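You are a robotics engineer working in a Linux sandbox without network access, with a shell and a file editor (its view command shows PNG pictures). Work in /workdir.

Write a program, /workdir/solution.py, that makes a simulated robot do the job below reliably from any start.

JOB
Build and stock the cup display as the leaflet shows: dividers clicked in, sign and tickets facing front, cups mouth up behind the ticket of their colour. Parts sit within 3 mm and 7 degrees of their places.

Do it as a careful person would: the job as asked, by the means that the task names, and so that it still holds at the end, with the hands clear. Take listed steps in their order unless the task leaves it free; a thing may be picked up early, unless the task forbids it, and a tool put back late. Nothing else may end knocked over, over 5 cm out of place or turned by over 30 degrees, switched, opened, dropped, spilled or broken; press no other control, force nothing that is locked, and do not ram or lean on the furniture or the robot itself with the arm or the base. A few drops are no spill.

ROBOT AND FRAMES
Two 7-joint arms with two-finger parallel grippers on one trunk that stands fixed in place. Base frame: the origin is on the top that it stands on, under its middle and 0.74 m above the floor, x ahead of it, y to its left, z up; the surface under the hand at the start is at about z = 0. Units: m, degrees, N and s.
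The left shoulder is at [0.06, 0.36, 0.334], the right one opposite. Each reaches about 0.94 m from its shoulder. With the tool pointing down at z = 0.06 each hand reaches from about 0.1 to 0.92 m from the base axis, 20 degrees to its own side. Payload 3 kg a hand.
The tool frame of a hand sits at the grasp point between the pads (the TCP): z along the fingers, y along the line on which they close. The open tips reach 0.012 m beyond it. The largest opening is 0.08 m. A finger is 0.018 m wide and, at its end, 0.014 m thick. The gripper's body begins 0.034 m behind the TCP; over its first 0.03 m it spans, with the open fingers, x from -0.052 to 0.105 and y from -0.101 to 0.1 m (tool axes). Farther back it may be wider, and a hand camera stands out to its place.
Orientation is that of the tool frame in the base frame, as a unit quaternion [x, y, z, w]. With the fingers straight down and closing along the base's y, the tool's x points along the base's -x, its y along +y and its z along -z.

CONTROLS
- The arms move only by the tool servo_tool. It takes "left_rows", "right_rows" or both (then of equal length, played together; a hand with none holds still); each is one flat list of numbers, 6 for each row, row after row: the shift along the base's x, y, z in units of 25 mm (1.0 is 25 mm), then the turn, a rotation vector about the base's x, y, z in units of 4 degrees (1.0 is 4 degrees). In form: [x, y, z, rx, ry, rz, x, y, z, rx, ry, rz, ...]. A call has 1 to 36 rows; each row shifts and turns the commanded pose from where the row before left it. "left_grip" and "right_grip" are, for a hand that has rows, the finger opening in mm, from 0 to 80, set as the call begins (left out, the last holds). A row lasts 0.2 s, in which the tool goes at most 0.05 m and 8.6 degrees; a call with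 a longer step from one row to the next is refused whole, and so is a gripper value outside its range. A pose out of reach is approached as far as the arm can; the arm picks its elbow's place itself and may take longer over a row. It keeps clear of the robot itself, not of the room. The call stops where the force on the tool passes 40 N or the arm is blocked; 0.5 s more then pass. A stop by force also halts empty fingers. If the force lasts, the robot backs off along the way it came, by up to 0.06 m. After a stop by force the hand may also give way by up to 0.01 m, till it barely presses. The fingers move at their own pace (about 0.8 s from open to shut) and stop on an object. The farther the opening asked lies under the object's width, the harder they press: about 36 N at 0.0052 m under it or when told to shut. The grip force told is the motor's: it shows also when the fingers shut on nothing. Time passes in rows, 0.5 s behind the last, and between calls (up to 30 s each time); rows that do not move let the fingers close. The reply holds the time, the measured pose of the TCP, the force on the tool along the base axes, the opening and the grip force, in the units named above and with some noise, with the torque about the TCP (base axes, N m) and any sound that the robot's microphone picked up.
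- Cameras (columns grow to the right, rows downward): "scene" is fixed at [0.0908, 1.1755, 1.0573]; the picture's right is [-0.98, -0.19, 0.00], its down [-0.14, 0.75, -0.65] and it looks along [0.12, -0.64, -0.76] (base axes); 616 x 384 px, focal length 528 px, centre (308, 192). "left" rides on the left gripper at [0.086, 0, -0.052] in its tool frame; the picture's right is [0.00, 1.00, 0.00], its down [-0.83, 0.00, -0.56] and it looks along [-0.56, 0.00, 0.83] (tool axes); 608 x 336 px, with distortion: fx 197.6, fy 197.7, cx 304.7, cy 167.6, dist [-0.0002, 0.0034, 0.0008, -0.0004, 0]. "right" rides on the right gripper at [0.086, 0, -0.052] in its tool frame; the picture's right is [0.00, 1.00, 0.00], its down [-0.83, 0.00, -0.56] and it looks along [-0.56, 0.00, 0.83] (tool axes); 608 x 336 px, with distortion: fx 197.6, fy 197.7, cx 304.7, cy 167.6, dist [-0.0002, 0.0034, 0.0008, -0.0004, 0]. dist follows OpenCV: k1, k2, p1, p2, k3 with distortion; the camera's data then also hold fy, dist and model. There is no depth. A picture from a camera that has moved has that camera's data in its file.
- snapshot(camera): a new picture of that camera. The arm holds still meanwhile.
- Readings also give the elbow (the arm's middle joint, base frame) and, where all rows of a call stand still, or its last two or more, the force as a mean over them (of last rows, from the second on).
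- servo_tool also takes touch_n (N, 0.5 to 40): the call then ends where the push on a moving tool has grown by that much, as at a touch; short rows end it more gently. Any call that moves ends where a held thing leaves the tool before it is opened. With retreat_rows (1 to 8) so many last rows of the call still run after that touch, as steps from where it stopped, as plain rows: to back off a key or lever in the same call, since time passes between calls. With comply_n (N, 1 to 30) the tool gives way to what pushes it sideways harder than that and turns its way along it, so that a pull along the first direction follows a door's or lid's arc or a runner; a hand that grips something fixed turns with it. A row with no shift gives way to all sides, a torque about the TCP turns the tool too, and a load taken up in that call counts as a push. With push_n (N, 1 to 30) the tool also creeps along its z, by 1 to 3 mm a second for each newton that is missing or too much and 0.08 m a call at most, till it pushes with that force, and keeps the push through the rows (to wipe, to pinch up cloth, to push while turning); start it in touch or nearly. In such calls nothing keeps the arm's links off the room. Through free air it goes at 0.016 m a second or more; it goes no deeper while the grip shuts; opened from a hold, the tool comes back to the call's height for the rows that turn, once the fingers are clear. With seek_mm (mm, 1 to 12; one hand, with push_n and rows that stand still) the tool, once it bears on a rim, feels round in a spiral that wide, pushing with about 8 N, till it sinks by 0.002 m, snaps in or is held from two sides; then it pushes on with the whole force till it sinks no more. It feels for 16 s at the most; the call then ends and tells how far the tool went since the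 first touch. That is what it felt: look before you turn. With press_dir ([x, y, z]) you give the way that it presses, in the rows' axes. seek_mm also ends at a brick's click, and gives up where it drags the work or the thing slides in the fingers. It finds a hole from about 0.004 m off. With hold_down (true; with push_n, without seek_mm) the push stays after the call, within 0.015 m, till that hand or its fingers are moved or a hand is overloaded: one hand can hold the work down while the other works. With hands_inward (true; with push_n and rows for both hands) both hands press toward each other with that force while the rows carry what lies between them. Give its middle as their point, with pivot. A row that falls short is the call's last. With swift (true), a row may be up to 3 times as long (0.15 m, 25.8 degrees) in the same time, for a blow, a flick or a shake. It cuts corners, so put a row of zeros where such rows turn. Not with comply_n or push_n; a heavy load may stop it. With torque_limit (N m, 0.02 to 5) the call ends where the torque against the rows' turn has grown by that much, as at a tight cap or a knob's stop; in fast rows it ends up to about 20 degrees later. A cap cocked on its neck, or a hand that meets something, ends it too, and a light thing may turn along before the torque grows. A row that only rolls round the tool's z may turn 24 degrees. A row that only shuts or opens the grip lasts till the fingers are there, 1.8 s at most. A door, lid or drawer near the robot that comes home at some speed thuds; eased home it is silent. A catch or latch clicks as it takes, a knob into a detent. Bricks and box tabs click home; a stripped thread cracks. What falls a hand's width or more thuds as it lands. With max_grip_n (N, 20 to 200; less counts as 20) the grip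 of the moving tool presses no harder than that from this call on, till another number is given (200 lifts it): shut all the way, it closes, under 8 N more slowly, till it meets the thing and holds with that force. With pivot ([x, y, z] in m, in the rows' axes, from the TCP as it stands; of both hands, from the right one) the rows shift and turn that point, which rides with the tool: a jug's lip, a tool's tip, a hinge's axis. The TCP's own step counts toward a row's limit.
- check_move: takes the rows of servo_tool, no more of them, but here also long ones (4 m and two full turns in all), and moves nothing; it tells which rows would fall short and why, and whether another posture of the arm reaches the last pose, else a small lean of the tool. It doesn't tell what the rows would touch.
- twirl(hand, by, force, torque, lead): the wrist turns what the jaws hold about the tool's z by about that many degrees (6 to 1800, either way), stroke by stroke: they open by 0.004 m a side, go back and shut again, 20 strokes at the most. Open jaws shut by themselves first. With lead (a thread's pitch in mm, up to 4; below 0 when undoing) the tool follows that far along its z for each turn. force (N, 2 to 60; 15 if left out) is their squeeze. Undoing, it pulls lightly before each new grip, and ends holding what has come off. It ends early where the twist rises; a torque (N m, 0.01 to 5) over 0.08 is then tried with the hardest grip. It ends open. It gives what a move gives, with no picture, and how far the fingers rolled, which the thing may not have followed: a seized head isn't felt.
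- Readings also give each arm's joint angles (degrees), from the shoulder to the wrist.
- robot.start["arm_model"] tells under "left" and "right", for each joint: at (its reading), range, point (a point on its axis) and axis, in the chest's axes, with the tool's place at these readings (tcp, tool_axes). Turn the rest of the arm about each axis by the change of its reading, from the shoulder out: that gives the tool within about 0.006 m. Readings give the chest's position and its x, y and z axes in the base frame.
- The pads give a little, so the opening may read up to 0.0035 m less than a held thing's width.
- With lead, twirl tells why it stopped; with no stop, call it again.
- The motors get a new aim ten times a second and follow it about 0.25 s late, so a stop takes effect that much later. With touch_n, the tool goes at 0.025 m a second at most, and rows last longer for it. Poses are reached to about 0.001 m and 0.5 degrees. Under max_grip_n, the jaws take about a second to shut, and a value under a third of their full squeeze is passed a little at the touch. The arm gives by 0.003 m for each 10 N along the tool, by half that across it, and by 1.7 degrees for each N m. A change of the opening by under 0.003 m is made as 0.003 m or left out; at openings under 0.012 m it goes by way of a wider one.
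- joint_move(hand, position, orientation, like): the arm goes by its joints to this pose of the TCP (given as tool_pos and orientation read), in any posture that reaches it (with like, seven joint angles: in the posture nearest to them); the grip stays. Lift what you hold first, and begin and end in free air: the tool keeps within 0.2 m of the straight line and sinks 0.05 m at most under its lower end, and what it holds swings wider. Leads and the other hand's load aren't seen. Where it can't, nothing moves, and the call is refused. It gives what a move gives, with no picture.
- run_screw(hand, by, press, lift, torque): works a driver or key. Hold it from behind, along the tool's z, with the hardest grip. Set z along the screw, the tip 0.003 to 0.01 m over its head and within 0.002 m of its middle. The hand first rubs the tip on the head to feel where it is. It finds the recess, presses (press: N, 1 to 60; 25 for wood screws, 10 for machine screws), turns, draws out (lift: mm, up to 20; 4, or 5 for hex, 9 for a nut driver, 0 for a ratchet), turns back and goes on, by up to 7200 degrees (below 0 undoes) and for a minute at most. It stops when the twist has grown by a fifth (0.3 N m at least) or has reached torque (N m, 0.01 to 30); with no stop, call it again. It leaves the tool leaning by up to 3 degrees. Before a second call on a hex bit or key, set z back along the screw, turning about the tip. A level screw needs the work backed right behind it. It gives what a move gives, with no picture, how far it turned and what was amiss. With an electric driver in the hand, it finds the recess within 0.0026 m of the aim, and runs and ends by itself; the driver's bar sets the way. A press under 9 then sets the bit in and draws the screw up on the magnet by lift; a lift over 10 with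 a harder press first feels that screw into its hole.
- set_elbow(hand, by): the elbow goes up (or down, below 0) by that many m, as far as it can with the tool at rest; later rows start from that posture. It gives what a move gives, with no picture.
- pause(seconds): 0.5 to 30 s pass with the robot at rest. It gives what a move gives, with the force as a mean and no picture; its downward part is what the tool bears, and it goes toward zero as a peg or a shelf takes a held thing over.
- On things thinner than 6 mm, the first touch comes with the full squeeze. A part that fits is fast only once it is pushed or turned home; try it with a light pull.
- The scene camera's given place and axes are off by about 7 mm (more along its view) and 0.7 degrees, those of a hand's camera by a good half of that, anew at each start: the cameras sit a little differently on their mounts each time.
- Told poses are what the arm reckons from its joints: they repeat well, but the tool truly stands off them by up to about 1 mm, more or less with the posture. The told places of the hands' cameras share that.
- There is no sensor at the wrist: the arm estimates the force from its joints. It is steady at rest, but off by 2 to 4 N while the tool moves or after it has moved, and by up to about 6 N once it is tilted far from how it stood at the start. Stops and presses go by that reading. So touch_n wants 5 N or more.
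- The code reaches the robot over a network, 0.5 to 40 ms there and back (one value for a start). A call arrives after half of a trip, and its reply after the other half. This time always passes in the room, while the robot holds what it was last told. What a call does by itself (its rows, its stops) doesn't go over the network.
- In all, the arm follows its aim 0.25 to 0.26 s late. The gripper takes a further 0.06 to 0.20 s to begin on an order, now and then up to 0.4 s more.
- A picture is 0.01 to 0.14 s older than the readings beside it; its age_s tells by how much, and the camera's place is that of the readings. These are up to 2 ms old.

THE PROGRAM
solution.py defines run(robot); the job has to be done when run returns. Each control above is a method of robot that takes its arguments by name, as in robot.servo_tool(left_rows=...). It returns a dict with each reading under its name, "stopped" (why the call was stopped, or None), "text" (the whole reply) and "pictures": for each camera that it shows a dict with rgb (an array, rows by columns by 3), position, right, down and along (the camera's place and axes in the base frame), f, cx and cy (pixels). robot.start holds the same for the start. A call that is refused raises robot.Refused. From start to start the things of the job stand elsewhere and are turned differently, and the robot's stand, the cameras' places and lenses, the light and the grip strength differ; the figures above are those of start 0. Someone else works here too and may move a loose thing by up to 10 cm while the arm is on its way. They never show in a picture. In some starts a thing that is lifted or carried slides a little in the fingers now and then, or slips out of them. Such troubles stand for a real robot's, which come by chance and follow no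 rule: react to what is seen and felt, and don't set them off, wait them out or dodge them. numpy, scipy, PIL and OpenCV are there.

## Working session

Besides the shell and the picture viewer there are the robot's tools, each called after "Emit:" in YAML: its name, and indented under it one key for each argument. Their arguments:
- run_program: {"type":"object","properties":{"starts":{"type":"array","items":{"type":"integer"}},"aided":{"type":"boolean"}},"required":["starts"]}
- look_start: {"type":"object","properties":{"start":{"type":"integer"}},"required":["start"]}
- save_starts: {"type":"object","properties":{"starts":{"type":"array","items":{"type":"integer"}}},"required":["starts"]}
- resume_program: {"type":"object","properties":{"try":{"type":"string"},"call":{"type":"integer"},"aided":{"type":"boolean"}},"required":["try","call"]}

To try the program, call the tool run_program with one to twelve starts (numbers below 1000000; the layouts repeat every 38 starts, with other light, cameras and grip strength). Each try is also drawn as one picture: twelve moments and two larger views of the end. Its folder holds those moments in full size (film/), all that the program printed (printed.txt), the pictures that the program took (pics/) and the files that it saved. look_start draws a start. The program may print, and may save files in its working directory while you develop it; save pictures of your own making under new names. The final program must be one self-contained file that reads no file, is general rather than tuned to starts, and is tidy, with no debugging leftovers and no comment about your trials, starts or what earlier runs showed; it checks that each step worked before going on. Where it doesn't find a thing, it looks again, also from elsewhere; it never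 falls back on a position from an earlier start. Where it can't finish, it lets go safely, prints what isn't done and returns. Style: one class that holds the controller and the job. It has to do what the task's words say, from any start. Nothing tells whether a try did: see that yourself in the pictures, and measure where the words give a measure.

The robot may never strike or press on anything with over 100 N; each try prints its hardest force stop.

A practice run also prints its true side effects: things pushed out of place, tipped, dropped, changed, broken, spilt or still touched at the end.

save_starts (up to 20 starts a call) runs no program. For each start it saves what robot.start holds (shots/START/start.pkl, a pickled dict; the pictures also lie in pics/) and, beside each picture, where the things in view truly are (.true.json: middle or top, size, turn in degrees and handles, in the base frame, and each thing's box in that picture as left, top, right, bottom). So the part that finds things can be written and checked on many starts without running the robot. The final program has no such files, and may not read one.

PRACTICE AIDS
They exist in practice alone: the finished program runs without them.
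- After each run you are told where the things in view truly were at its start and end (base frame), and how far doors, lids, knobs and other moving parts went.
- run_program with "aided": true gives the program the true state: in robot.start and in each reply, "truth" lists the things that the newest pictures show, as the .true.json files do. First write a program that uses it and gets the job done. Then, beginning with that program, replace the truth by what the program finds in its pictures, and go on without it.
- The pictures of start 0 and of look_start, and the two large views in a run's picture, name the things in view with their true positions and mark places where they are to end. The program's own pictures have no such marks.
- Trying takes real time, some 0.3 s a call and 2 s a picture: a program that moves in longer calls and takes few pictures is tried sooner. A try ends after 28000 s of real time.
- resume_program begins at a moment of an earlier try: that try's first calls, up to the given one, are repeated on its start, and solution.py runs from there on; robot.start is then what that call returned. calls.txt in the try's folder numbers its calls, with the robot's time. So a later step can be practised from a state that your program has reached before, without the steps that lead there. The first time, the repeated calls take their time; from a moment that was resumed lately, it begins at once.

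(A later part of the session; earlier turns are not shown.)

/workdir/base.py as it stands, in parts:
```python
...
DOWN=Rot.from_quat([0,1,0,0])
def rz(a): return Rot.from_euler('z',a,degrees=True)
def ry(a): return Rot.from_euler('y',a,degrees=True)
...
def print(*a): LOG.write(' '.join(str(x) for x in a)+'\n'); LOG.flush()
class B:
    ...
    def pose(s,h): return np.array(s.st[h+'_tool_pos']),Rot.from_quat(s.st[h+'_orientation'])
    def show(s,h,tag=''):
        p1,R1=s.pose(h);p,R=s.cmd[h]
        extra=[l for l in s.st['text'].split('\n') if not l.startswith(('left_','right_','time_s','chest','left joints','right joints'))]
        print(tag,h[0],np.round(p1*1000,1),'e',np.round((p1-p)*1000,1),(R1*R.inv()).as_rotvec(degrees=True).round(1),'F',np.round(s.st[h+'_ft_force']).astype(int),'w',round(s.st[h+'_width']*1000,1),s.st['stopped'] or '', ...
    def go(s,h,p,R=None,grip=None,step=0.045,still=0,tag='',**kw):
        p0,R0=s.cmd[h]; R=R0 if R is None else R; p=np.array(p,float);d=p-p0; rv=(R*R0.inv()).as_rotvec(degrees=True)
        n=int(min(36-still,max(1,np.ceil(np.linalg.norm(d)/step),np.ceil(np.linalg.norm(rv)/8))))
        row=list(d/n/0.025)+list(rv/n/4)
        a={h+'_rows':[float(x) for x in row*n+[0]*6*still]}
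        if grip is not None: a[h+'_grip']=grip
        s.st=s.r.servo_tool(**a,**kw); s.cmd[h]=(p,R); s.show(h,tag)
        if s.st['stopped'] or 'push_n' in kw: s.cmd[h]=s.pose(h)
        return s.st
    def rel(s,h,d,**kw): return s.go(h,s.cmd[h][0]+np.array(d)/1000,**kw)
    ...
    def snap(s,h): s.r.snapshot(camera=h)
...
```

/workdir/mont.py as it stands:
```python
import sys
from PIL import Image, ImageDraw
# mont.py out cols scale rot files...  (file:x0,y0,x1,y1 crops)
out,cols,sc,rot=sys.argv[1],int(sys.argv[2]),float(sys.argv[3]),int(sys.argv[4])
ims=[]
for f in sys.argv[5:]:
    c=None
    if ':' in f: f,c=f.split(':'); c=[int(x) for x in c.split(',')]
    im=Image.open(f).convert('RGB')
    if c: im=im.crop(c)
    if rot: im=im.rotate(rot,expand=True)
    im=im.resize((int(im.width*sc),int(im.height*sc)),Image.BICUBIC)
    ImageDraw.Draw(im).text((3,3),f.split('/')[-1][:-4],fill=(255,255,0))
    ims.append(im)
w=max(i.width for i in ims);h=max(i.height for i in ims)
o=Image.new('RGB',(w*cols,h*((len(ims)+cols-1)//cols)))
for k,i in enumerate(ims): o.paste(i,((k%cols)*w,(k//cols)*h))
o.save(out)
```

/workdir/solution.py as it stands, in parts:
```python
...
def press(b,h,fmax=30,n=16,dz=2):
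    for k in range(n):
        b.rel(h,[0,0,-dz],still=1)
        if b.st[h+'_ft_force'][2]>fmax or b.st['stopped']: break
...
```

Emit:
run_program:
  starts: [4]

```text
start 4: the program ran to its end; ended at 155 s after 156 calls; force stops 2, the hardest at 40 N; side effects: none; picture: runs/007_start4/film.png
truly, at the start (base frame, m): front stop middle [0.239, -0.226, 0.03], turned -86.0 degrees; red price ticket middle [0.196, -0.297, 0.023], turned -86.0 degrees; small red cup middle [0.35, -0.29, 0.03], turned -90.0 degrees; small red cup middle [0.491, -0.394, 0.03], turned -87.0 degrees; front stop middle [0.244, -0.293, 0.03], turned -86.0 degrees; yellow price ticket middle [0.201, -0.365, 0.023], turned -86.0 degrees; small yellow cup middle [0.358, -0.396, 0.03], turned -70.0 degrees; small yellow cup middle [0.45, -0.177, 0.03], turned -83.0 degrees; front stop middle [0.249, -0.361, 0.03], turned -86.0 degrees; green price ticket middle [0.191, -0.229, 0.023], turned -86.0 degrees; small green cup middle [0.347, -0.203, 0.03], turned -37.0 degrees; small green cup middle [0.442, -0.29, 0.03], turned -65.0 degrees; header sign middle [0.429, 0.266, 0.08], turned -96.0 degrees; lane divider middle [0.274, 0.172, 0.023], turned -89.0 degrees; lane divider middle [0.256, 0.201, 0.023], turned -90.0 degrees; lane divider middle [0.308, 0.137, 0.023], turned -86.0 degrees
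truly, at the end (base frame, m): front stop middle [0.239, -0.226, 0.03], turned -86.0 degrees; red price ticket middle [0.196, -0.297, 0.023], turned -86.0 degrees; small red cup middle [0.35, -0.29, 0.03], turned -90.0 degrees; small red cup middle [0.491, -0.394, 0.03], turned -87.0 degrees; front stop middle [0.244, -0.293, 0.03], turned -86.0 degrees; yellow price ticket middle [0.201, -0.365, 0.023], turned -86.0 degrees; small yellow cup middle [0.358, -0.396, 0.03], turned -70.0 degrees; small yellow cup middle [0.45, -0.177, 0.03], turned -83.0 degrees; front stop middle [0.249, -0.361, 0.03], turned -86.0 degrees; green price ticket middle [0.191, -0.229, 0.023], turned -86.0 degrees; small green cup middle [0.347, -0.203, 0.03], turned -37.0 degrees; small green cup middle [0.442, -0.29, 0.03], turned -65.0 degrees; header sign middle [0.429, 0.266, 0.08], turned -96.0 degrees; lane divider middle [0.301, -0.054, 0.035], turned -90.0 degrees; lane divider middle [0.256, 0.201, 0.023], turned -90.0 degrees; lane divider middle [0.3, -0.126, 0.035], turned -89.0 degrees
```

```bash
cd /workdir; R=$(ls -d runs/* | tail -1); cat $R/log.txt | sed 's/  */ /g';  python3 mont.py tmp/a.png 4 0.78 180 $(ls $R/pics/*.png | tail -n +4)
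```

```text
divider 0.3 -0.125
 l [307.5 136.5 120.6] e [-0.5 -0.5 0.6] [ 0.1 -0.2 -0.2] F [2 2 1] w 16.2 
 l [307.9 137.1 38.3] e [-0.1 0.1 0.3] [ 0.2 -0.1 -0.3] F [1 3 1] w 16.2 
grip l [307.9 137.1 38.3] e [-0.1 0.1 0.3] [ 0.2 -0.1 -0.3] F [1 3 1] w 3.6 
 l [307.5 136. 120.4] e [-0.5 -1. 0.4] [ 0.2 -0.1 -0.2] F [2 3 0] w 3.6 
 l [ 299.5 -125.5 120.2] e [-0.5 -0.5 0.2] [-0.2 -0.2 -0.1] F [3 4 0] w 3.6 
 l [ 300. -125.8 60.5] e [ 0. -0.8 0.5] [ 0. -0.1 -0.1] F [0 3 4] w 3.6 
 l [ 300.1 -126. 58.3] e [ 0.1 -1. 0.3] [ 0. -0.2 -0.1] F [1 2 3] w 3.6 
 l [ 300. -125.8 56.5] e [ 0. -0.8 0.5] [ 0. -0.1 -0.1] F [0 2 2] w 3.6 
 l [ 300.2 -126. 56. ] e [ 0.2 -1. 2. ] [ 0. 0.2 -0.1] F [2 3 7] w 3.6 
 l [ 300.4 -126.2 55.2] e [ 0.4 -1.2 3.2] [ 0. 0.6 -0.2] F [ 1 3 10] w 3.6 
 l [ 301.2 -125.8 54. ] e [ 1.2 -0.8 4. ] [-0.1 0.6 0. ] F [ 2 5 13] w 3.6 
 l [ 301.7 -125.9 52.4] e [ 1.7 -0.9 4.4] [-0.1 0.6 0.1] F [ 4 5 13] w 3.6 
 l [ 301.5 -125.6 50.1] e [ 1.5 -0.6 4.1] [-0.2 0.5 0.1] F [ 7 2 12] w 3.6 
 l [ 301.5 -125.7 50.1] e [ 1.5 -0.7 6.1] [-0.1 0.3 0.1] F [ 4 4 16] w 3.6 
 l [ 301.5 -125.8 50. ] e [ 1.5 -0.8 8. ] [-0.1 0.2 0.1] F [ 3 6 20] w 3.6 
 l [ 301.5 -125.9 50. ] e [ 1.5 -0.9 10. ] [-0.2 0.1 0.1] F [ 4 7 25] w 3.6 
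 l [ 301.5 -126. 50. ] e [ 1.5 -1. 12. ] [-0.2 0. 0.1] F [ 3 8 30] w 3.6 
 l [ 301.5 -126.1 50. ] e [ 1.5 -1.1 14. ] [-0.2 -0.1 0.1] F [ 2 10 34] w 3.6 
 l [ 301.3 -126.1 50.6] e [-0.2 0. -0.4] [ 0.1 -0.1 0.1] F [3 2 1] w 3.6 
grip l [ 301.4 -126.4 51.8] e [-0.1 -0.3 0.8] [ 0.1 -0.1 0.1] F [2 2 1] w 19.5 
 l [ 301.2 -126.4 151.7] e [-0.3 -0.3 0.7] [ 0.1 -0.2 0.1] F [2 1 0] w 19.5 
divider 0.3 -0.052500000000000005
 l [273.7 171.8 120. ] e [-0.3 -0.2 0. ] [-0.2 -0. 0. ] F [1 1 2] w 15.5 
 l [274.2 171.4 38.5] e [ 0.2 -0.6 0.5] [-0.1 -0.1 0. ] F [1 3 2] w 15.5 
grip l [274.2 171.4 38.5] e [ 0.2 -0.6 0.5] [-0.1 -0. 0. ] F [1 3 2] w 3.6 
 l [273.5 171.7 120.4] e [-0.5 -0.3 0.4] [0. 0. 0.] F [0 3 0] w 3.6 
 l [299.3 -53.2 120.6] e [-0.7 -0.7 0.6] [-0.1 0.1 -0.3] F [ 2 2 -1] w 3.6 
 l [299.7 -52.2 60.8] e [-0.3 0.3 0.8] [-0.1 0. -0.3] F [1 2 1] w 3.6 
 l [299.7 -52.2 58.6] e [-0.3 0.3 0.6] [-0.1 0. -0.3] F [1 1 2] w 3.6 
 l [300.4 -52.7 56.5] e [ 0.4 -0.2 0.5] [-0.1 0. -0.3] F [1 2 2] w 3.6 
 l [300.8 -53. 55.7] e [ 0.8 -0.5 1.7] [-0.1 0.3 -0.3] F [2 3 5] w 3.6 
 l [300.9 -52.9 55.3] e [ 0.9 -0.4 3.3] [-0.2 0.6 -0.3] F [4 2 9] w 3.6 
 l [301.4 -53.2 54.4] e [ 1.4 -0.7 4.4] [-0.1 0.7 -0.5] F [ 2 2 11] w 3.6 
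 l [301.8 -53.7 53. ] e [ 1.8 -1.2 5. ] [ 0. 0.6 -0.5] F [ 3 2 12] w 3.6 
 l [302.2 -53.7 51.1] e [ 2.2 -1.2 5.1] [-0.1 0.6 -0.5] F [ 5 1 11] w 3.6 
 l [302.5 -53.6 49.8] e [ 2.5 -1.1 5.8] [-0.1 0.5 -0.3] F [ 5 1 14] w 3.6 
 l [302.5 -53.7 49.8] e [ 2.5 -1.2 7.8] [-0.1 0.5 -0.3] F [ 3 2 20] w 3.6 
 l [302.5 -53.8 49.8] e [ 2.5 -1.3 9.8] [-0.1 0.3 -0.5] F [ 1 4 26] w 3.6 
 l [302.5 -53.8 49.8] e [ 2.5 -1.3 11.8] [-0.1 0.2 -0.3] F [ 0 5 32] w 3.6 
 l [302.2 -54.3 50.8] e [-0.3 -0.5 0. ] [ 0. 0. -0.2] F [1 0 1] w 3.6 
grip l [302.4 -54.1 51.2] e [-0.1 -0.3 0.4] [ 0. 0. -0.2] F [2 2 1] w 20.6 
 l [302.5 -54.1 150.9] e [ 0. -0.3 0.1] [-0.1 0. -0.2] F [ 3 2 -1] w 20.6 
divider 0.302 0.015000000000000003
 l [258.1 190.7 122. ] e [ 2.1 -10.3 2. ] [-0.1 -0.1 -0.2] F [2 2 2] w 16.6 ['left hand out of reach, approached as far as the arm can: row 6 (row 6: joint 4 at its end (1 is at the shoulder); short by 0.01 m and 0.0 degrees)']
 l [258.3 191.1 58.1] e [ 2.3 -9.9 20.1] [ 0.3 0.3 -0.1] F [1 4 5] w 16.6 stopped in row 3 (left hand): the force on the tool passed its limit at 40 N (the readings are from after the stop); the commanded pose is now the measured one ['stops so far: 1, the hardest at 40 N', 'stopped in row 3 (left hand): the force on the tool passed its limit at 40 N (the readings are from after the stop); the commanded pose is now the measured one']
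grip l [258.4 191.2 58.5] e [0.1 0.1 0.4] [-0.5 0.1 0. ] F [2 2 3] w 0.0 ['stops so far: 1, the hardest at 40 N']
 l [258. 197.6 102.3] e [ 2. -3.4 -17.7] [-0.5 0.1 0. ] F [2 3 0] w 0.0 ['left hand out of reach, approached as far as the arm can: row 2 (row 2: joint 4 at its end (1 is at the shoulder); short by 0.017 m and 0.0 degrees)', 'stops so far: 1, the hardest at 40 N']
 l [282.8 94.7 102.5] e [-19.2 79.7 -17.5] [0.1 0.1 0. ] F [2 2 3] w 0.0 ["left hand out of reach, approached as far as the arm can: row 3 (row 3: the arm would meet the robot's body; short by 0.01 m and 0.0 degrees)", 'stops so far: 1, the hardest at 40 N']
 l [282.9 94.6 42.6] e [-19.1 79.6 -17.4] [-0.1 0.1 -0.1] F [1 2 3] w 0.0 ['stops so far: 1, the hardest at 40 N']
 l [283. 94.7 40.6] e [-19. 79.7 -17.4] [-0.1 0.1 -0.1] F [2 4 2] w 0.0 ['stops so far: 1, the hardest at 40 N']
 l [283.2 94.8 38.5] e [-18.8 79.8 -17.5] [ 0. 0.1 -0.1] F [1 2 2] w 0.0 ['stops so far: 1, the hardest at 40 N']
 l [283.1 95. 36.4] e [-18.9 80. -17.6] [ 0. 0.1 -0.1] F [2 2 2] w 0.0 ['stops so far: 1, the hardest at 40 N']
 l [283.3 95.1 34.6] e [-18.7 80.1 -17.4] [ 0. 0.1 -0.1] F [1 3 1] w 0.0 ['stops so far: 1, the hardest at 40 N']
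 l [283.2 95. 32.6] e [-18.8 80. -17.4] [-0.1 0.1 -0.1] F [1 3 2] w 0.0 ['stops so far: 1, the hardest at 40 N']
 l [283.2 95. 31. ] e [-18.8 80. -17. ] [-0.1 0.1 -0.1] F [1 3 3] w 0.0 ['stops so far: 1, the hardest at 40 N']
 l [282.8 94.9 28.8] e [-19.2 79.9 -17.2] [-0.1 0.1 -0.1] F [3 2 1] w 0.0 ['stops so far: 1, the hardest at 40 N']
 l [282.8 95. 26.9] e [-19.2 80. -17.1] [ 0. 0.1 -0.1] F [2 2 1] w 0.0 ['stops so far: 1, the hardest at 40 N']
 l [282.7 94.9 25. ] e [-19.3 79.9 -17. ] [-0.1 0.1 -0.1] F [2 2 2] w 0.0 ['stops so far: 1, the hardest at 40 N']
 l [283.1 95. 22.9] e [-18.9 80. -17.1] [-0.1 0.1 -0.1] F [1 1 2] w 0.0 ['stops so far: 1, the hardest at 40 N']
 l [282.9 94.8 20.9] e [-19.1 79.8 -17.1] [ 0. 0.1 -0.1] F [2 3 2] w 0.0 ['stops so far: 1, the hardest at 40 N']
 l [282.9 94.7 18.9] e [-19.1 79.7 -17.1] [ 0. 0.1 -0.1] F [2 3 2] w 0.0 ['stops so far: 1, the hardest at 40 N']
 l [283. 94.9 18.2] e [-19. 79.9 -15.8] [ 0. 0.1 -0.1] F [1 2 2] w 10.1 stopped in row 2 (left hand): the force on the tool passed its limit at 40 N (the readings are from after the stop); the commanded pose is now the measured one ['stops so far: 2, the hardest at 40 N', 'stopped in row 2 (left hand): the force on the tool passed its limit at 40 N (the readings are from after the stop); the commanded pose is now the measured one']
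 l [282.7 94.8 19.3] e [-0.3 -0.1 0.1] [0. 0. 0.] F [1 2 2] w 0.0 ['stops so far: 2, the hardest at 40 N']
grip l [282.7 94.8 19.3] e [-0.3 -0.1 0.1] [0. 0. 0.] F [1 2 2] w 19.9 ['stops so far: 2, the hardest at 40 N']
 l [282.8 95.1 119. ] e [-0.2 0.2 -0.2] [-0.1 -0.1 0.1] F [ 1 3 -2] w 19.9 ['stops so far: 2, the hardest at 40 N']
 l [399.5 250.3 299.8] e [-0.5 0.3 -0.2] [-0.2 0. 0. ] F [ 2 3 -1] w 19.9 ['stops so far: 2, the hardest at 40 N']
 r [ 300.1 -300.1 250. ] e [ 0.1 -0.1 0. ] [0.1 0.1 0.1] F [ 0 -1 -1] w 80.0 ['stops so far: 2, the hardest at 40 N']
plate 0.2242 -0.02
 r [ 289.6 -298.4 225.9] e [ 45.6 -5.4 105.9] [-0.3 -0.2 -3. ] F [-2 -1 0] w 13.9 ["right hand out of reach, approached as far as the arm can: row 1 (row 1: the arm would meet the robot's body; short by 0.009 m and 0.0 degrees)", 'stops so far: 2, the hardest at 40 N']
 r [ 289.6 -298.5 225.9] e [ 45.6 -5.5 175.9] [-0.3 -0.2 -3. ] F [-2 -1 0] w 13.9 ["right hand out of reach, approached as far as the arm can: row 1 (row 1: the arm would meet the robot's body; short by 0.035 m and 0.0 degrees)", 'stops so far: 2, the hardest at 40 N']
grip r [ 289.6 -298.4 225.9] e [ 45.6 -5.4 175.9] [-0.3 -0.2 -3. ] F [-2 -1 0] w 0.0 ['stops so far: 2, the hardest at 40 N']
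 r [ 289.7 -298.7 233.6] e [ 45.7 -5.7 175.6] [-0.3 -0.2 -3. ] F [-2 -1 -2] w 0.0 ['stops so far: 2, the hardest at 40 N']
 r [ 289. -298.6 242.2] e [ 45. -5.6 176.2] [-0.3 -0.2 -3. ] F [-1 -1 -2] w 0.0 ['stops so far: 2, the hardest at 40 N']
 r [ 289.1 -298. 296.4] e [ 45.1 -5. 176.4] [-0. -0. -3.] F [-1 0 -2] w 0.0 ['stops so far: 2, the hardest at 40 N']
 r [269.4 -25.1 295.8] e [ 45.2 -5.1 175.8] [-0.2 -0.1 -3.2] F [-2 0 0] w 0.0 ['stops so far: 2, the hardest at 40 N']
 r [269.9 -25.4 245.3] e [ 45.7 -5.4 176.3] [-0.2 -0.1 -3.2] F [-1 -1 0] w 0.0 ['stops so far: 2, the hardest at 40 N']
 r [270. -25.2 243. ] e [ 45.8 -5.2 176. ] [-0.2 -0.1 -3.2] F [-1 -1 1] w 0.0 ['stops so far: 2, the hardest at 40 N']
 r [269.8 -25.3 241. ] e [ 45.6 -5.3 176. ] [-0.2 -0.1 -3.2] F [-1 0 1] w 0.0 ['stops so far: 2, the hardest at 40 N']
 r [269.9 -25.2 238.5] e [ 45.7 -5.2 175.5] [-0.2 -0.1 -3.2] F [0 0 1] w 0.0 ['stops so far: 2, the hardest at 40 N']
 r [270. -25.1 237.1] e [ 45.8 -5.1 176.1] [-0.2 -0.1 -3.2] F [-1 -1 1] w 0.0 ['stops so far: 2, the hardest at 40 N']
 r [270.1 -25.1 234.9] e [ 45.9 -5.1 175.9] [-0.2 -0.1 -3.2] F [0 0 0] w 0.0 ['stops so far: 2, the hardest at 40 N']
 r [269.9 -25.2 232.9] e [ 45.7 -5.2 175.9] [-0.2 -0.1 -3.2] F [ 0 -1 0] w 0.0 ['stops so far: 2, the hardest at 40 N']
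 r [270.3 -25.2 230.9] e [ 46.1 -5.2 175.9] [-0.2 -0.1 -3.2] F [ 0 -1 0] w 0.0 ['stops so far: 2, the hardest at 40 N']
 r [270. -25.1 228.8] e [ 45.8 -5.1 175.8] [-0.2 -0.1 -3.2] F [0 0 0] w 0.0 ['stops so far: 2, the hardest at 40 N']
 r [269.9 -25.1 226.7] e [ 45.7 -5.1 175.7] [-0.2 -0.1 -3.2] F [-1 -1 0] w 0.0 ['stops so far: 2, the hardest at 40 N']
 r [270.2 -25.3 224.9] e [ 46. -5.3 175.9] [-0.2 -0.1 -3.2] F [-2 0 0] w 0.0 ['stops so far: 2, the hardest at 40 N']
 r [270.3 -25.3 222.6] e [ 46.1 -5.3 175.6] [-0.2 -0.1 -3.2] F [-2 0 0] w 0.0 ['stops so far: 2, the hardest at 40 N']
 r [270.2 -25. 221.1] e [ 46. -5. 176.1] [-0.2 -0.1 -3.2] F [-2 0 0] w 0.0 ['stops so far: 2, the hardest at 40 N']
 r [270.1 -25. 219.2] e [ 45.9 -5. 176.2] [-0.2 -0.1 -3.2] F [-2 1 0] w 0.0 ['stops so far: 2, the hardest at 40 N']
 r [270.2 -25.3 217.2] e [ 46. -5.3 176.2] [-0.2 -0.1 -3.2] F [-2 0 -1] w 0.0 ['stops so far: 2, the hardest at 40 N']
 r [270.1 -25.2 215.1] e [ 45.9 -5.2 176.1] [-0.2 -0.1 -3.2] F [-2 1 -1] w 0.0 ['stops so far: 2, the hardest at 40 N']
 r [270.2 -25.2 213.3] e [ 46. -5.2 176.3] [-0.2 -0.1 -3.2] F [-2 0 -1] w 0.0 ['stops so far: 2, the hardest at 40 N']
 r [315.8 -30.5 391. ] e [ 45.6 -5.3 176.7] [-0.2 -0.1 -3.2] F [ 0 0 -2] w 0.0 ['stops so far: 2, the hardest at 40 N']
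grip r [315.8 -30.5 390.9] e [ 45.6 -5.3 176.6] [-0.2 -0.1 -3.2] F [ 0 0 -2] w 10.1 ['stops so far: 2, the hardest at 40 N']
 r [315.6 -30.3 490.4] e [ 45.4 -5.1 176.1] [-0.1 -0.1 -3.2] F [-1 0 -2] w 10.1 ['stops so far: 2, the hardest at 40 N']
plate 0.2023 -0.02
 r [ 241. -302.4 295.5] e [ 45. -5.4 175.5] [-0. -0. -3.2] F [-1 2 0] w 14.1 ['stops so far: 2, the hardest at 40 N']
 r [ 240.9 -302.5 290.5] e [ 44.9 -5.5 252.5] [-0. -0. -3.2] F [-1 1 1] w 14.1 ["right hand out of reach, approached as far as the arm can: row 1 (row 1: the arm would meet the robot's body; short by 0.036 m and 0.0 degrees)", 'stops so far: 2, the hardest at 40 N']
grip r [ 240.9 -302.5 290.5] e [ 44.9 -5.5 252.5] [-0. -0. -3.2] F [-1 1 1] w 0.0 ['stops so far: 2, the hardest at 40 N']
 r [ 240.9 -302.5 298.9] e [ 44.9 -5.5 252.9] [-0.2 -0. -3.2] F [-1 1 -2] w 0.0 ['stops so far: 2, the hardest at 40 N']
 r [ 241.2 -302.3 306.6] e [ 45.2 -5.3 252.6] [-0.2 -0. -3.2] F [ 0 0 -2] w 0.0 ['stops so far: 2, the hardest at 40 N']
 r [ 241.4 -301.6 372.8] e [ 45.4 -4.6 252.8] [ 0. -0.2 -3.2] F [-1 -1 -1] w 0.0 ['stops so far: 2, the hardest at 40 N']
 r [247.1 -24.4 372.3] e [ 44.8 -4.4 252.3] [-0.5 0. -3.2] F [-2 -1 -1] w 0.0 ['stops so far: 2, the hardest at 40 N']
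 r [247.5 -25.3 309.7] e [ 45.2 -5.3 252.7] [-0.2 -0.1 -3.1] F [-2 -1 0] w 0.0 ['stops so far: 2, the hardest at 40 N']
 r [247.6 -25.3 307.8] e [ 45.3 -5.3 252.8] [-0.2 -0.1 -3.1] F [-2 0 0] w 0.0 ['stops so far: 2, the hardest at 40 N']
 r [247.4 -25.2 305.6] e [ 45.1 -5.2 252.6] [-0.2 -0.1 -3.1] F [-2 0 0] w 0.0 ['stops so far: 2, the hardest at 40 N']
 r [247.4 -25.4 303.7] e [ 45.1 -5.4 252.7] [-0.2 -0.1 -3.1] F [-1 0 0] w 0.0 ['stops so far: 2, the hardest at 40 N']
 r [247.5 -25.3 301.5] e [ 45.2 -5.3 252.5] [-0.2 -0.1 -3.1] F [-2 0 0] w 0.0 ['stops so far: 2, the hardest at 40 N']
 r [247.6 -25.3 300.3] e [ 45.3 -5.3 253.3] [-0.2 -0.1 -3.1] F [-1 0 0] w 0.0 ['stops so far: 2, the hardest at 40 N']
 r [247.5 -25.3 298.2] e [ 45.2 -5.3 253.2] [-0.2 -0.1 -3.1] F [-2 0 0] w 0.0 ['stops so far: 2, the hardest at 40 N']
 r [247.5 -25.3 295.8] e [ 45.2 -5.3 252.8] [-0.2 -0.1 -3.1] F [-2 0 1] w 0.0 ['stops so far: 2, the hardest at 40 N']
 r [247.4 -25.4 293.8] e [ 45.1 -5.4 252.8] [-0.2 -0.1 -3.1] F [-2 0 1] w 0.0 ['stops so far: 2, the hardest at 40 N']
 r [247.6 -25.3 291.3] e [ 45.3 -5.3 252.3] [-0.2 -0.1 -3.1] F [-2 0 1] w 0.0 ['stops so far: 2, the hardest at 40 N']
 r [247.4 -25.1 289.8] e [ 45.1 -5.1 252.8] [-0.2 -0.1 -3.1] F [-2 0 1] w 0.0 ['stops so far: 2, the hardest at 40 N']
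 r [247.5 -25.3 287.9] e [ 45.2 -5.3 252.9] [-0.2 -0.1 -3.1] F [-2 0 0] w 0.0 ['stops so far: 2, the hardest at 40 N']
 r [247.5 -25.2 285.7] e [ 45.2 -5.2 252.7] [-0.2 -0.1 -3.1] F [-2 0 0] w 0.0 ['stops so far: 2, the hardest at 40 N']
 r [247.5 -25.2 283.9] e [ 45.2 -5.2 252.9] [-0.2 -0.1 -3.1] F [-2 0 0] w 0.0 ['stops so far: 2, the hardest at 40 N']
 r [247.5 -25.3 281.6] e [ 45.2 -5.3 252.6] [-0.2 -0.1 -3.1] F [-2 -1 0] w 0.0 ['stops so far: 2, the hardest at 40 N']
 r [247.3 -25.3 280. ] e [ 45. -5.3 253. ] [-0.2 -0.1 -3.1] F [-2 -1 0] w 0.0 ['stops so far: 2, the hardest at 40 N']
 r [247.5 -25.3 278.1] e [ 45.2 -5.3 253.1] [-0.2 -0.1 -3.1] F [-1 -1 0] w 0.0 ['stops so far: 2, the hardest at 40 N']
 r [292.2 -30.9 532. ] e [ 44.7 -5.6 252.9] [-0.2 -0.1 -3.1] F [-2 0 -3] w 0.0 ['stops so far: 2, the hardest at 40 N']
grip r [292.2 -30.9 531.9] e [ 44.7 -5.6 252.8] [-0.2 -0.1 -3.1] F [-2 0 -3] w 10.1 ['stops so far: 2, the hardest at 40 N']
 r [292.2 -30.1 632.1] e [ 44.7 -4.8 253. ] [-0.1 -0.1 -3.1] F [-2 0 -2] w 10.1 ['stops so far: 2, the hardest at 40 N']
cup
 r [ 394.5 -296.1 402.8] e [ 44.5 -6.1 252.8] [ 0. 0.2 -3.3] F [-1 0 -1] w 10.1 ['stops so far: 2, the hardest at 40 N']
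 r [ 394.7 -295.9 307.9] e [ 44.7 -5.9 252.9] [ 0. 0.2 -3.2] F [-2 1 0] w 10.1 ['stops so far: 2, the hardest at 40 N']
grip r [ 394.7 -295.9 307.9] e [ 44.7 -5.9 252.9] [ 0.1 0.2 -3.2] F [-2 1 0] w 16.0 ['stops so far: 2, the hardest at 40 N']
0.1
grip r [ 394.7 -295.9 307.9] e [ 44.7 -5.9 252.9] [ 0. 0.2 -3.2] F [-2 1 0] w 19.9 ['stops so far: 2, the hardest at 40 N']
0.0
grip r [ 394.7 -295.9 307.9] e [ 44.7 -5.9 252.9] [ 0. 0.2 -3.2] F [-2 1 0] w 23.9 ['stops so far: 2, the hardest at 40 N']
0.1
grip r [ 394.7 -295.9 307.9] e [ 44.7 -5.9 252.9] [ 0. 0.2 -3.2] F [-2 1 0] w 27.9 ['stops so far: 2, the hardest at 40 N']
0.0
grip r [ 394.7 -295.9 307.9] e [ 44.7 -5.9 252.9] [ 0. 0.2 -3.2] F [-2 1 0] w 31.9 ['stops so far: 2, the hardest at 40 N']
0.2
grip r [ 394.7 -295.9 307.9] e [ 44.7 -5.9 252.9] [ 0. 0.2 -3.2] F [-2 1 0] w 38.0 ['stops so far: 2, the hardest at 40 N']
0.1
 r [ 394.4 -295.9 388. ] e [ 44.4 -5.9 253. ] [ 0.1 0. -3.2] F [ 0 0 -1] w 38.0 ['stops so far: 2, the hardest at 40 N']
 r [379.5 -95.2 387.3] e [ 44.5 -5.2 252.3] [ 0. 0.2 -3.2] F [-1 -1 0] w 38.0 ['stops so far: 2, the hardest at 40 N']
 r [380. -95.9 318.7] e [ 45. -5.9 252.7] [ 0.1 0.2 -3.2] F [-2 0 0] w 38.0 ['stops so far: 2, the hardest at 40 N']
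 r [380.1 -95.9 317.1] e [ 45.1 -5.9 253.1] [ 0.1 0.2 -3.2] F [-2 1 0] w 38.0 ['stops so far: 2, the hardest at 40 N']
 r [380. -95.9 315.1] e [ 45. -5.9 253.1] [ 0. 0.2 -3.2] F [-2 0 0] w 38.0 ['stops so far: 2, the hardest at 40 N']
 r [380.1 -96. 313.1] e [ 45.1 -6. 253.1] [ 0. 0.2 -3.2] F [-2 0 1] w 38.0 ['stops so far: 2, the hardest at 40 N']
 r [380.2 -95.7 310.9] e [ 45.2 -5.7 252.9] [ 0. 0.2 -3.2] F [-2 0 0] w 38.0 ['stops so far: 2, the hardest at 40 N']
 r [380.1 -95.7 309. ] e [ 45.1 -5.7 253. ] [ 0. 0.2 -3.2] F [-2 0 0] w 38.0 ['stops so far: 2, the hardest at 40 N']
 r [380. -95.8 306.8] e [ 45. -5.8 252.8] [ 0. 0.2 -3.2] F [-2 1 0] w 38.0 ['stops so far: 2, the hardest at 40 N']
 r [379.9 -96. 304.7] e [ 44.9 -6. 252.7] [ 0. 0.2 -3.2] F [-2 0 0] w 38.0 ['stops so far: 2, the hardest at 40 N']
 r [379.9 -96. 302.8] e [ 44.9 -6. 252.8] [ 0. 0.2 -3.2] F [-1 0 1] w 38.0 ['stops so far: 2, the hardest at 40 N']
grip r [379.9 -96. 302.8] e [ 44.9 -6. 252.8] [ 0. 0.2 -3.2] F [-2 0 1] w 10.1 ['stops so far: 2, the hardest at 40 N']
 r [379. -96. 402.8] e [ 44. -6. 252.8] [ 0.1 0.2 -3.2] F [-2 0 -2] w 10.1 ['stops so far: 2, the hardest at 40 N']
```

View /workdir/tmp/a.png

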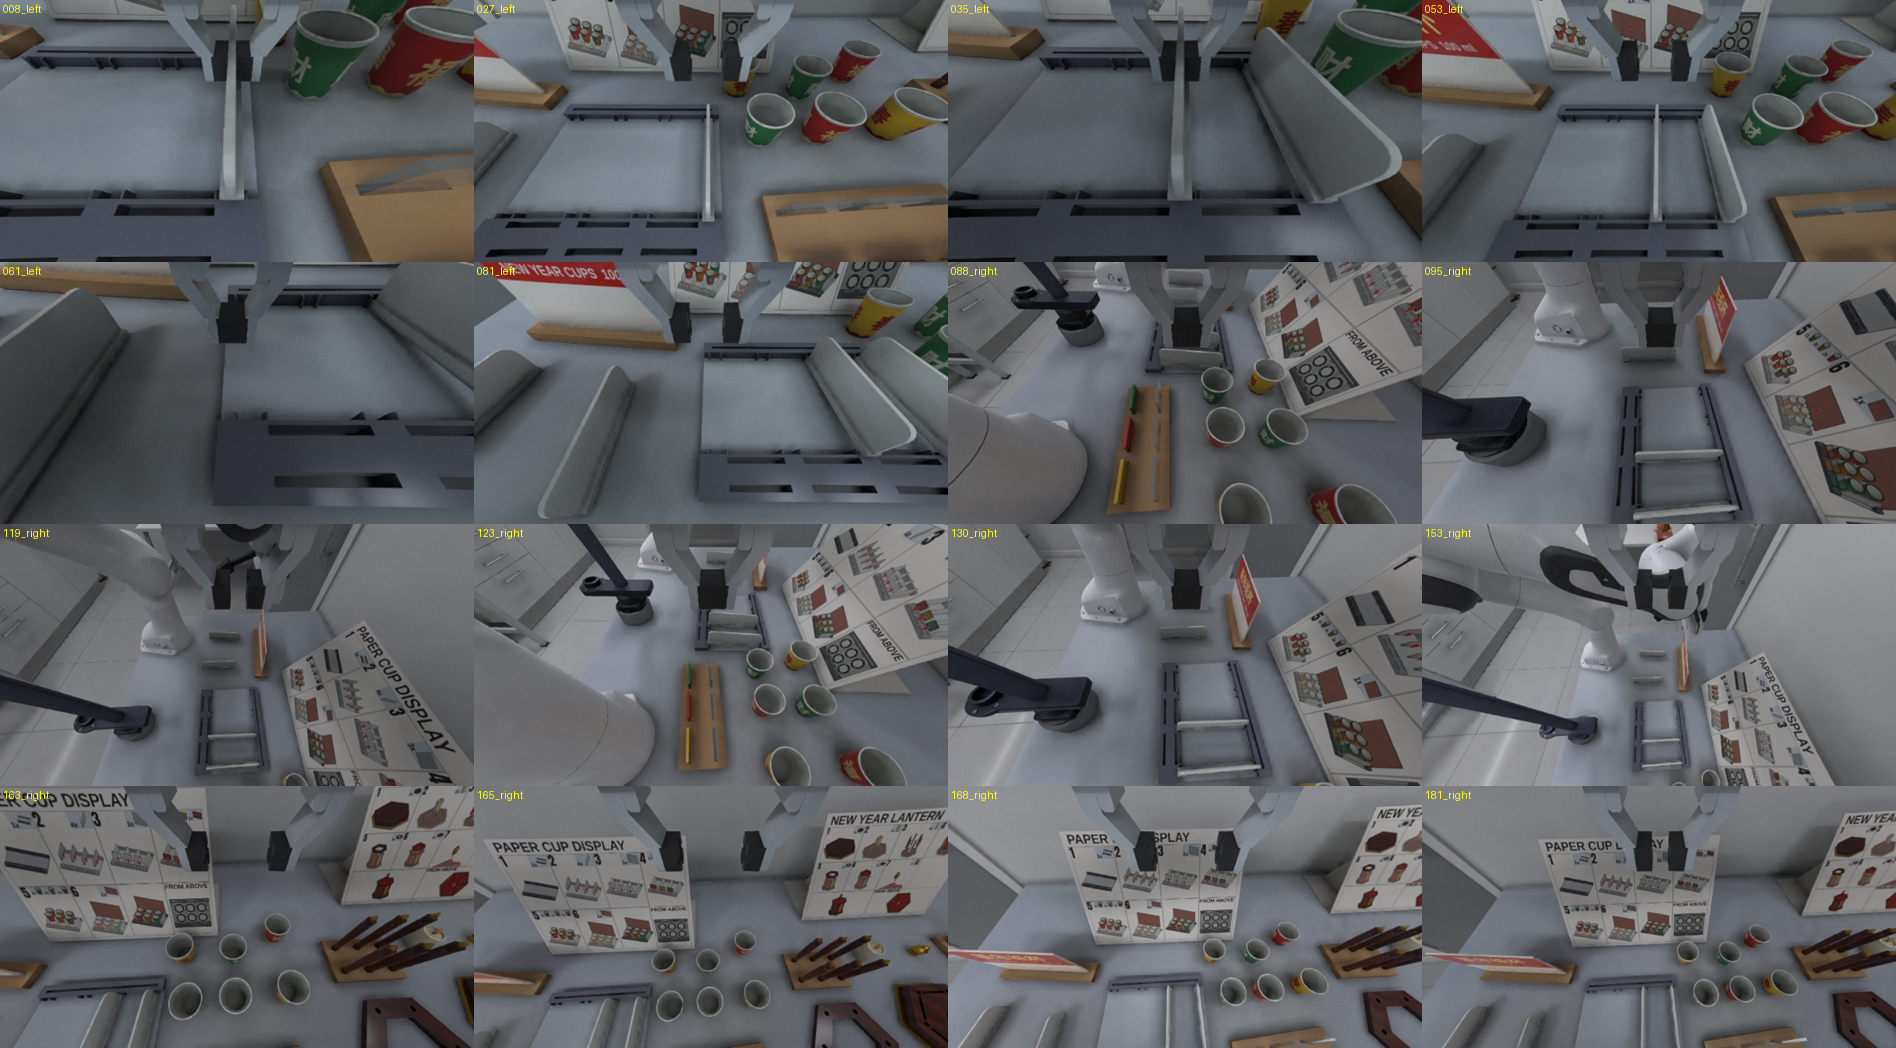

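```bash
cd /workdir
python3 - <<'E'
s=open('base.py').read()
s=s.replace("'right joints'))]","'right joints','stop'))]").replace("if s.st['stopped'] or 'push_n' in kw:","if s.st['stopped'] or 'push_n' in kw or 'out of reach' in s.st['text']:")
open('base.py','w').write(s)
E
cat > kin.py <<'E'
import numpy as np
from scipy.spatial.transform import Rotation as Rot
DH=[(0,0.333,0),(0,0,-1),(0,0.316,1),(0.0825,0,1),(-0.0825,0.384,-1),(0,0,1),(0.088,0,1),(0,0.207,0)]
SIGN=np.array([1,1,1,-1,1,-1,1.]);ZERO=np.array([0,0,0,0,0,180,45.])
LO=np.radians([-164,-99,-164,-174,-164,1,-164.]);HI=np.radians([164,99,164,-6,164,213,164.])
BASE=np.array([0.06,-0.36,0.001]);MIR={'right':np.ones(3),'left':np.array([1,-1,1.])}
def toq(r): return np.radians(SIGN*np.array(r)+ZERO)
def tor(q): return (np.degrees(q)-ZERO)*SIGN
MOUNT=np.radians(225)
def fk(h,q):
    q=np.atleast_2d(q);n=len(q);m=MIR[h]
    R=np.tile(np.eye(3),(n,1,1));p=np.tile(BASE,(n,1));Rs=[];ps=[]
    for (a,d,al),t in zip(DH,list(q.T)+[np.full(n,-MOUNT)]):
        x,y,z=R[:,:,0],R[:,:,1],R[:,:,2]
        if al:y,z=al*z,-al*y
        p=p+a*x+d*z;c,s=np.cos(t)[:,None],np.sin(t)[:,None]
        R=np.stack([c*x+s*y,c*y-s*x,z],2);Rs.append(R);ps.append(p)
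    R=np.stack(Rs,1)*m[:,None];R[:,-1]*=m
    return R,np.stack(ps,1)*m
def dot(a,b): return (a*b).sum(-1)
def ik(h,p,R,q7):
    m=MIR[h];p=p*m;R=R*m[:,None]*m
    z7=R[:,:,2];a=(q7-MOUNT)[:,None]
    x6=np.cos(a)*R[:,:,0]-np.sin(a)*R[:,:,1];y6=-z7;z6=np.cross(x6,y6)
    v=BASE+[0,0,0.333]-(p-0.207*z7-0.088*x6)
    d2=dot(v,v);u,f=np.hypot(0.316,0.0825),np.hypot(0.384,0.0825)
    with np.errstate(invalid='ignore'):
        q4=np.arccos((u*u+f*f-d2)/(2*u*f))-np.pi-np.arctan2(0.0825,0.316)-np.arctan2(0.0825,0.384)
        c4,s4=np.cos(q4),np.sin(q4)
        ax=0.0825-0.0825*c4-0.316*s4; az=-0.384+0.0825*s4-0.316*c4
        vx,vy=dot(v,x6),dot(v,y6)
        half=np.arccos(az/np.hypot(vx,vy))
    out=[]
    for sg in (1,-1):
        q6=(np.arctan2(vx,vy)+sg*half+0.5)%(2*np.pi)-0.5
        c,s=np.cos(q6)[:,None],np.sin(q6)[:,None]
        z5=s*x6+c*y6;x5=c*x6-s*y6;y5=-z6
        q5=np.arctan2(-dot(v,y5)*np.sign(ax),dot(v,x5)*np.sign(ax))
        x4=np.cos(q5)[:,None]*x5-np.sin(q5)[:,None]*y5
        x3=c4[:,None]*x4-s4[:,None]*z5;z3=s4[:,None]*x4+c4[:,None]*z5
        for side in (1,-1):
            q2=side*np.arccos(np.clip(z3[:,2],-1,1));q1=np.arctan2(side*z3[:,1],side*z3[:,0])
            z2=np.stack([-np.sin(q1),np.cos(q1),0*q1],1);x2=np.cross(z2,z3)
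            out.append(np.stack([q1,q2,np.arctan2(dot(x3,z2),dot(x3,x2)),q4,q5,q6,q7],1))
    return np.stack(out,1)
def postures(h,p,R,n=110):
    q7=np.linspace(LO[6],HI[6],n)
    Q=ik(h,np.tile(p,(n,1)),np.tile(R,(n,1,1)),q7).reshape(-1,7)
    return Q[((Q>LO+0.03)&(Q<HI-0.03)).all(1)]
SPH=np.array([(0,0,-.08,0,.06),(0,0,-.03,0,.06),(0,0,0,-.12,.06),(0,0,0,-.17,.06),(0,0,-.025,-.07,.06),
(1,0,0,.03,.06),(1,0,0,.08,.06),(1,0,-.12,0,.06),(1,0,-.17,0,.06),(1,0,-.07,.025,.06),
(2,0,0,-.06,.05),(2,0,0,-.1,.06),(2,.08,.06,0,.055),(2,.08,.02,0,.055),(2,.04,.03,-.035,.055),
(3,0,0,.02,.055),(3,0,0,.06,.055),(3,-.08,.095,0,.06),(3,-.08,.06,0,.055),(3,-.04,.035,.03,.055),
(4,0,.055,0,.052),(4,0,.075,0,.052),(4,0,0,-.22,.06),(4,0,.05,-.18,.05),(4,0,.075,-.14,.035),(4,0,.082,-.11,.033),(4,0,.087,-.08,.033),(4,0,.09,-.05,.035),
(5,0,0,0,.055),(5,.088,.035,0,.05),(5,.088,-.01,0,.05),(5,.045,0,0,.05),
(6,0,0,.08,.048),(6,.045,.045,.083,.028)])
def spheres(h,q):
    R,p=fk(h,q);i=SPH[:,0].astype(int)
    return p[:,i]+np.einsum('nkij,kj->nki',R[:,i],SPH[:,1:4])
E
cat > ex4.py <<'E'
def jm(b,h,q,tag=''):
    R,p=fk(h,q);R=Rot.from_matrix(R[0,-1]);p=p[0,-1];t=b.st['time_s']
    try: b.st=b.r.joint_move(hand=h,position=p.tolist(),orientation=R.as_quat().tolist(),like=tor(q).tolist())
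    except b.r.Refused as e: print(tag,'REFUSED',tor(q).round(),e);return False
    b.cmd[h]=(p,R);print(tag,tor(q).round(),'dq',(np.array(b.st[h+'_joint angles'])-tor(q)).round(1),'dt',round(b.st['time_s']-t,1));b.show(h);return True
def near(h,p,R,like):
    Q=postures(h,np.array(p),R.as_matrix(),330);return Q[np.abs(Q-toq(like)).sum(1).argmin()]
def run(robot):
    b=B(robot);now=lambda h:b.st[h+'_joint angles']
    jm(b,'left',near('left',[0.42,0.12,0.33],DOWN,now('left')))
    R=rz(90)*ry(-50)*DOWN
    jm(b,'right',near('right',[0.42,-0.14,0.33],R,now('right')));b.snap('right')
    b.go('left',[0.42,0.1,0.33],rz(90)*DOWN);b.snap('right')
    b.go('left',[0.42,0.1,0.33],rz(180)*DOWN);b.snap('right')
    b.go('left',[0.42,0.1,0.33],rz(270)*DOWN,grip=10);b.snap('right')
    print(b.pose('left'))
    jm(b,'left',near('left',[0.42,0.3,0.35],DOWN,[0,-20,0,140,0,60,0]))
    jm(b,'right',near('right',[0.45,-0.3,0.3],DOWN,[0,-20,0,140,0,60,0]))
    R=rz(94)*DOWN;Q=postures('right',np.array([.244,-.293,.12]),R.as_matrix(),60);print(tor(Q).round())
    R=rz(-86)*DOWN;Q=postures('right',np.array([.244,-.293,.12]),R.as_matrix(),60);print(tor(Q).round())
    print(robot.check_move(right_rows=[(.244-.45)/.025,.007/.025,-.18/.025,0,0,94/4])['text'])
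    for R in (rz(94)*DOWN,rz(-86)*DOWN):
        try:
            b.st=robot.joint_move(hand='right',position=[.244,-.293,.12],orientation=R.as_quat().tolist());print(now('right'));b.cmd['right']=b.pose('right');robot.snapshot(camera='scene')
            print(robot.check_move(right_rows=[0,0,-1,0,0,0]*3)['text'])
            b.rel('right',[0,0,-30]);print(now('right'));b.rel('right',[0,0,30]);print(now('right'))
        except robot.Refused as e: print(e)
E
cat base.py kin.py ex4.py > solution.py
```

```text
(no output)
```

Emit:
run_program:
  starts: [4]

```text
start 4: the program ran to its end; ended at 31 s after 22 calls; force stops 0; side effects: none; picture: runs/008_start4/film.png
truly, at the start (base frame, m): front stop middle [0.239, -0.226, 0.03], turned -86.0 degrees; red price ticket middle [0.196, -0.297, 0.023], turned -86.0 degrees; small red cup middle [0.35, -0.29, 0.03], turned -90.0 degrees; small red cup middle [0.491, -0.394, 0.03], turned -87.0 degrees; front stop middle [0.244, -0.293, 0.03], turned -86.0 degrees; yellow price ticket middle [0.201, -0.365, 0.023], turned -86.0 degrees; small yellow cup middle [0.358, -0.396, 0.03], turned -70.0 degrees; small yellow cup middle [0.45, -0.177, 0.03], turned -83.0 degrees; front stop middle [0.249, -0.361, 0.03], turned -86.0 degrees; green price ticket middle [0.191, -0.229, 0.023], turned -86.0 degrees; small green cup middle [0.347, -0.203, 0.03], turned -37.0 degrees; small green cup middle [0.442, -0.29, 0.03], turned -65.0 degrees; header sign middle [0.429, 0.266, 0.08], turned -96.0 degrees; lane divider middle [0.274, 0.172, 0.023], turned -89.0 degrees; lane divider middle [0.256, 0.201, 0.023], turned -90.0 degrees; lane divider middle [0.308, 0.137, 0.023], turned -86.0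 degrees
truly, at the end (base frame, m): front stop middle [0.239, -0.226, 0.03], turned -86.0 degrees; red price ticket middle [0.196, -0.297, 0.023], turned -86.0 degrees; small red cup middle [0.35, -0.29, 0.03], turned -90.0 degrees; small red cup middle [0.491, -0.394, 0.03], turned -87.0 degrees; front stop middle [0.244, -0.293, 0.03], turned -86.0 degrees; yellow price ticket middle [0.201, -0.365, 0.023], turned -86.0 degrees; small yellow cup middle [0.358, -0.396, 0.03], turned -70.0 degrees; small yellow cup middle [0.45, -0.177, 0.03], turned -83.0 degrees; front stop middle [0.249, -0.361, 0.03], turned -86.0 degrees; green price ticket middle [0.191, -0.229, 0.023], turned -86.0 degrees; small green cup middle [0.347, -0.203, 0.03], turned -37.0 degrees; small green cup middle [0.442, -0.29, 0.03], turned -65.0 degrees; header sign middle [0.429, 0.266, 0.08], turned -96.0 degrees; lane divider middle [0.308, 0.137, 0.023], turned -86.0 degrees; lane divider middle [0.282, 0.349, 0.023], turned -97.0 degrees; ticket holder block middle [0.22, -0.295, 0.009], turned -86.0 degrees
```

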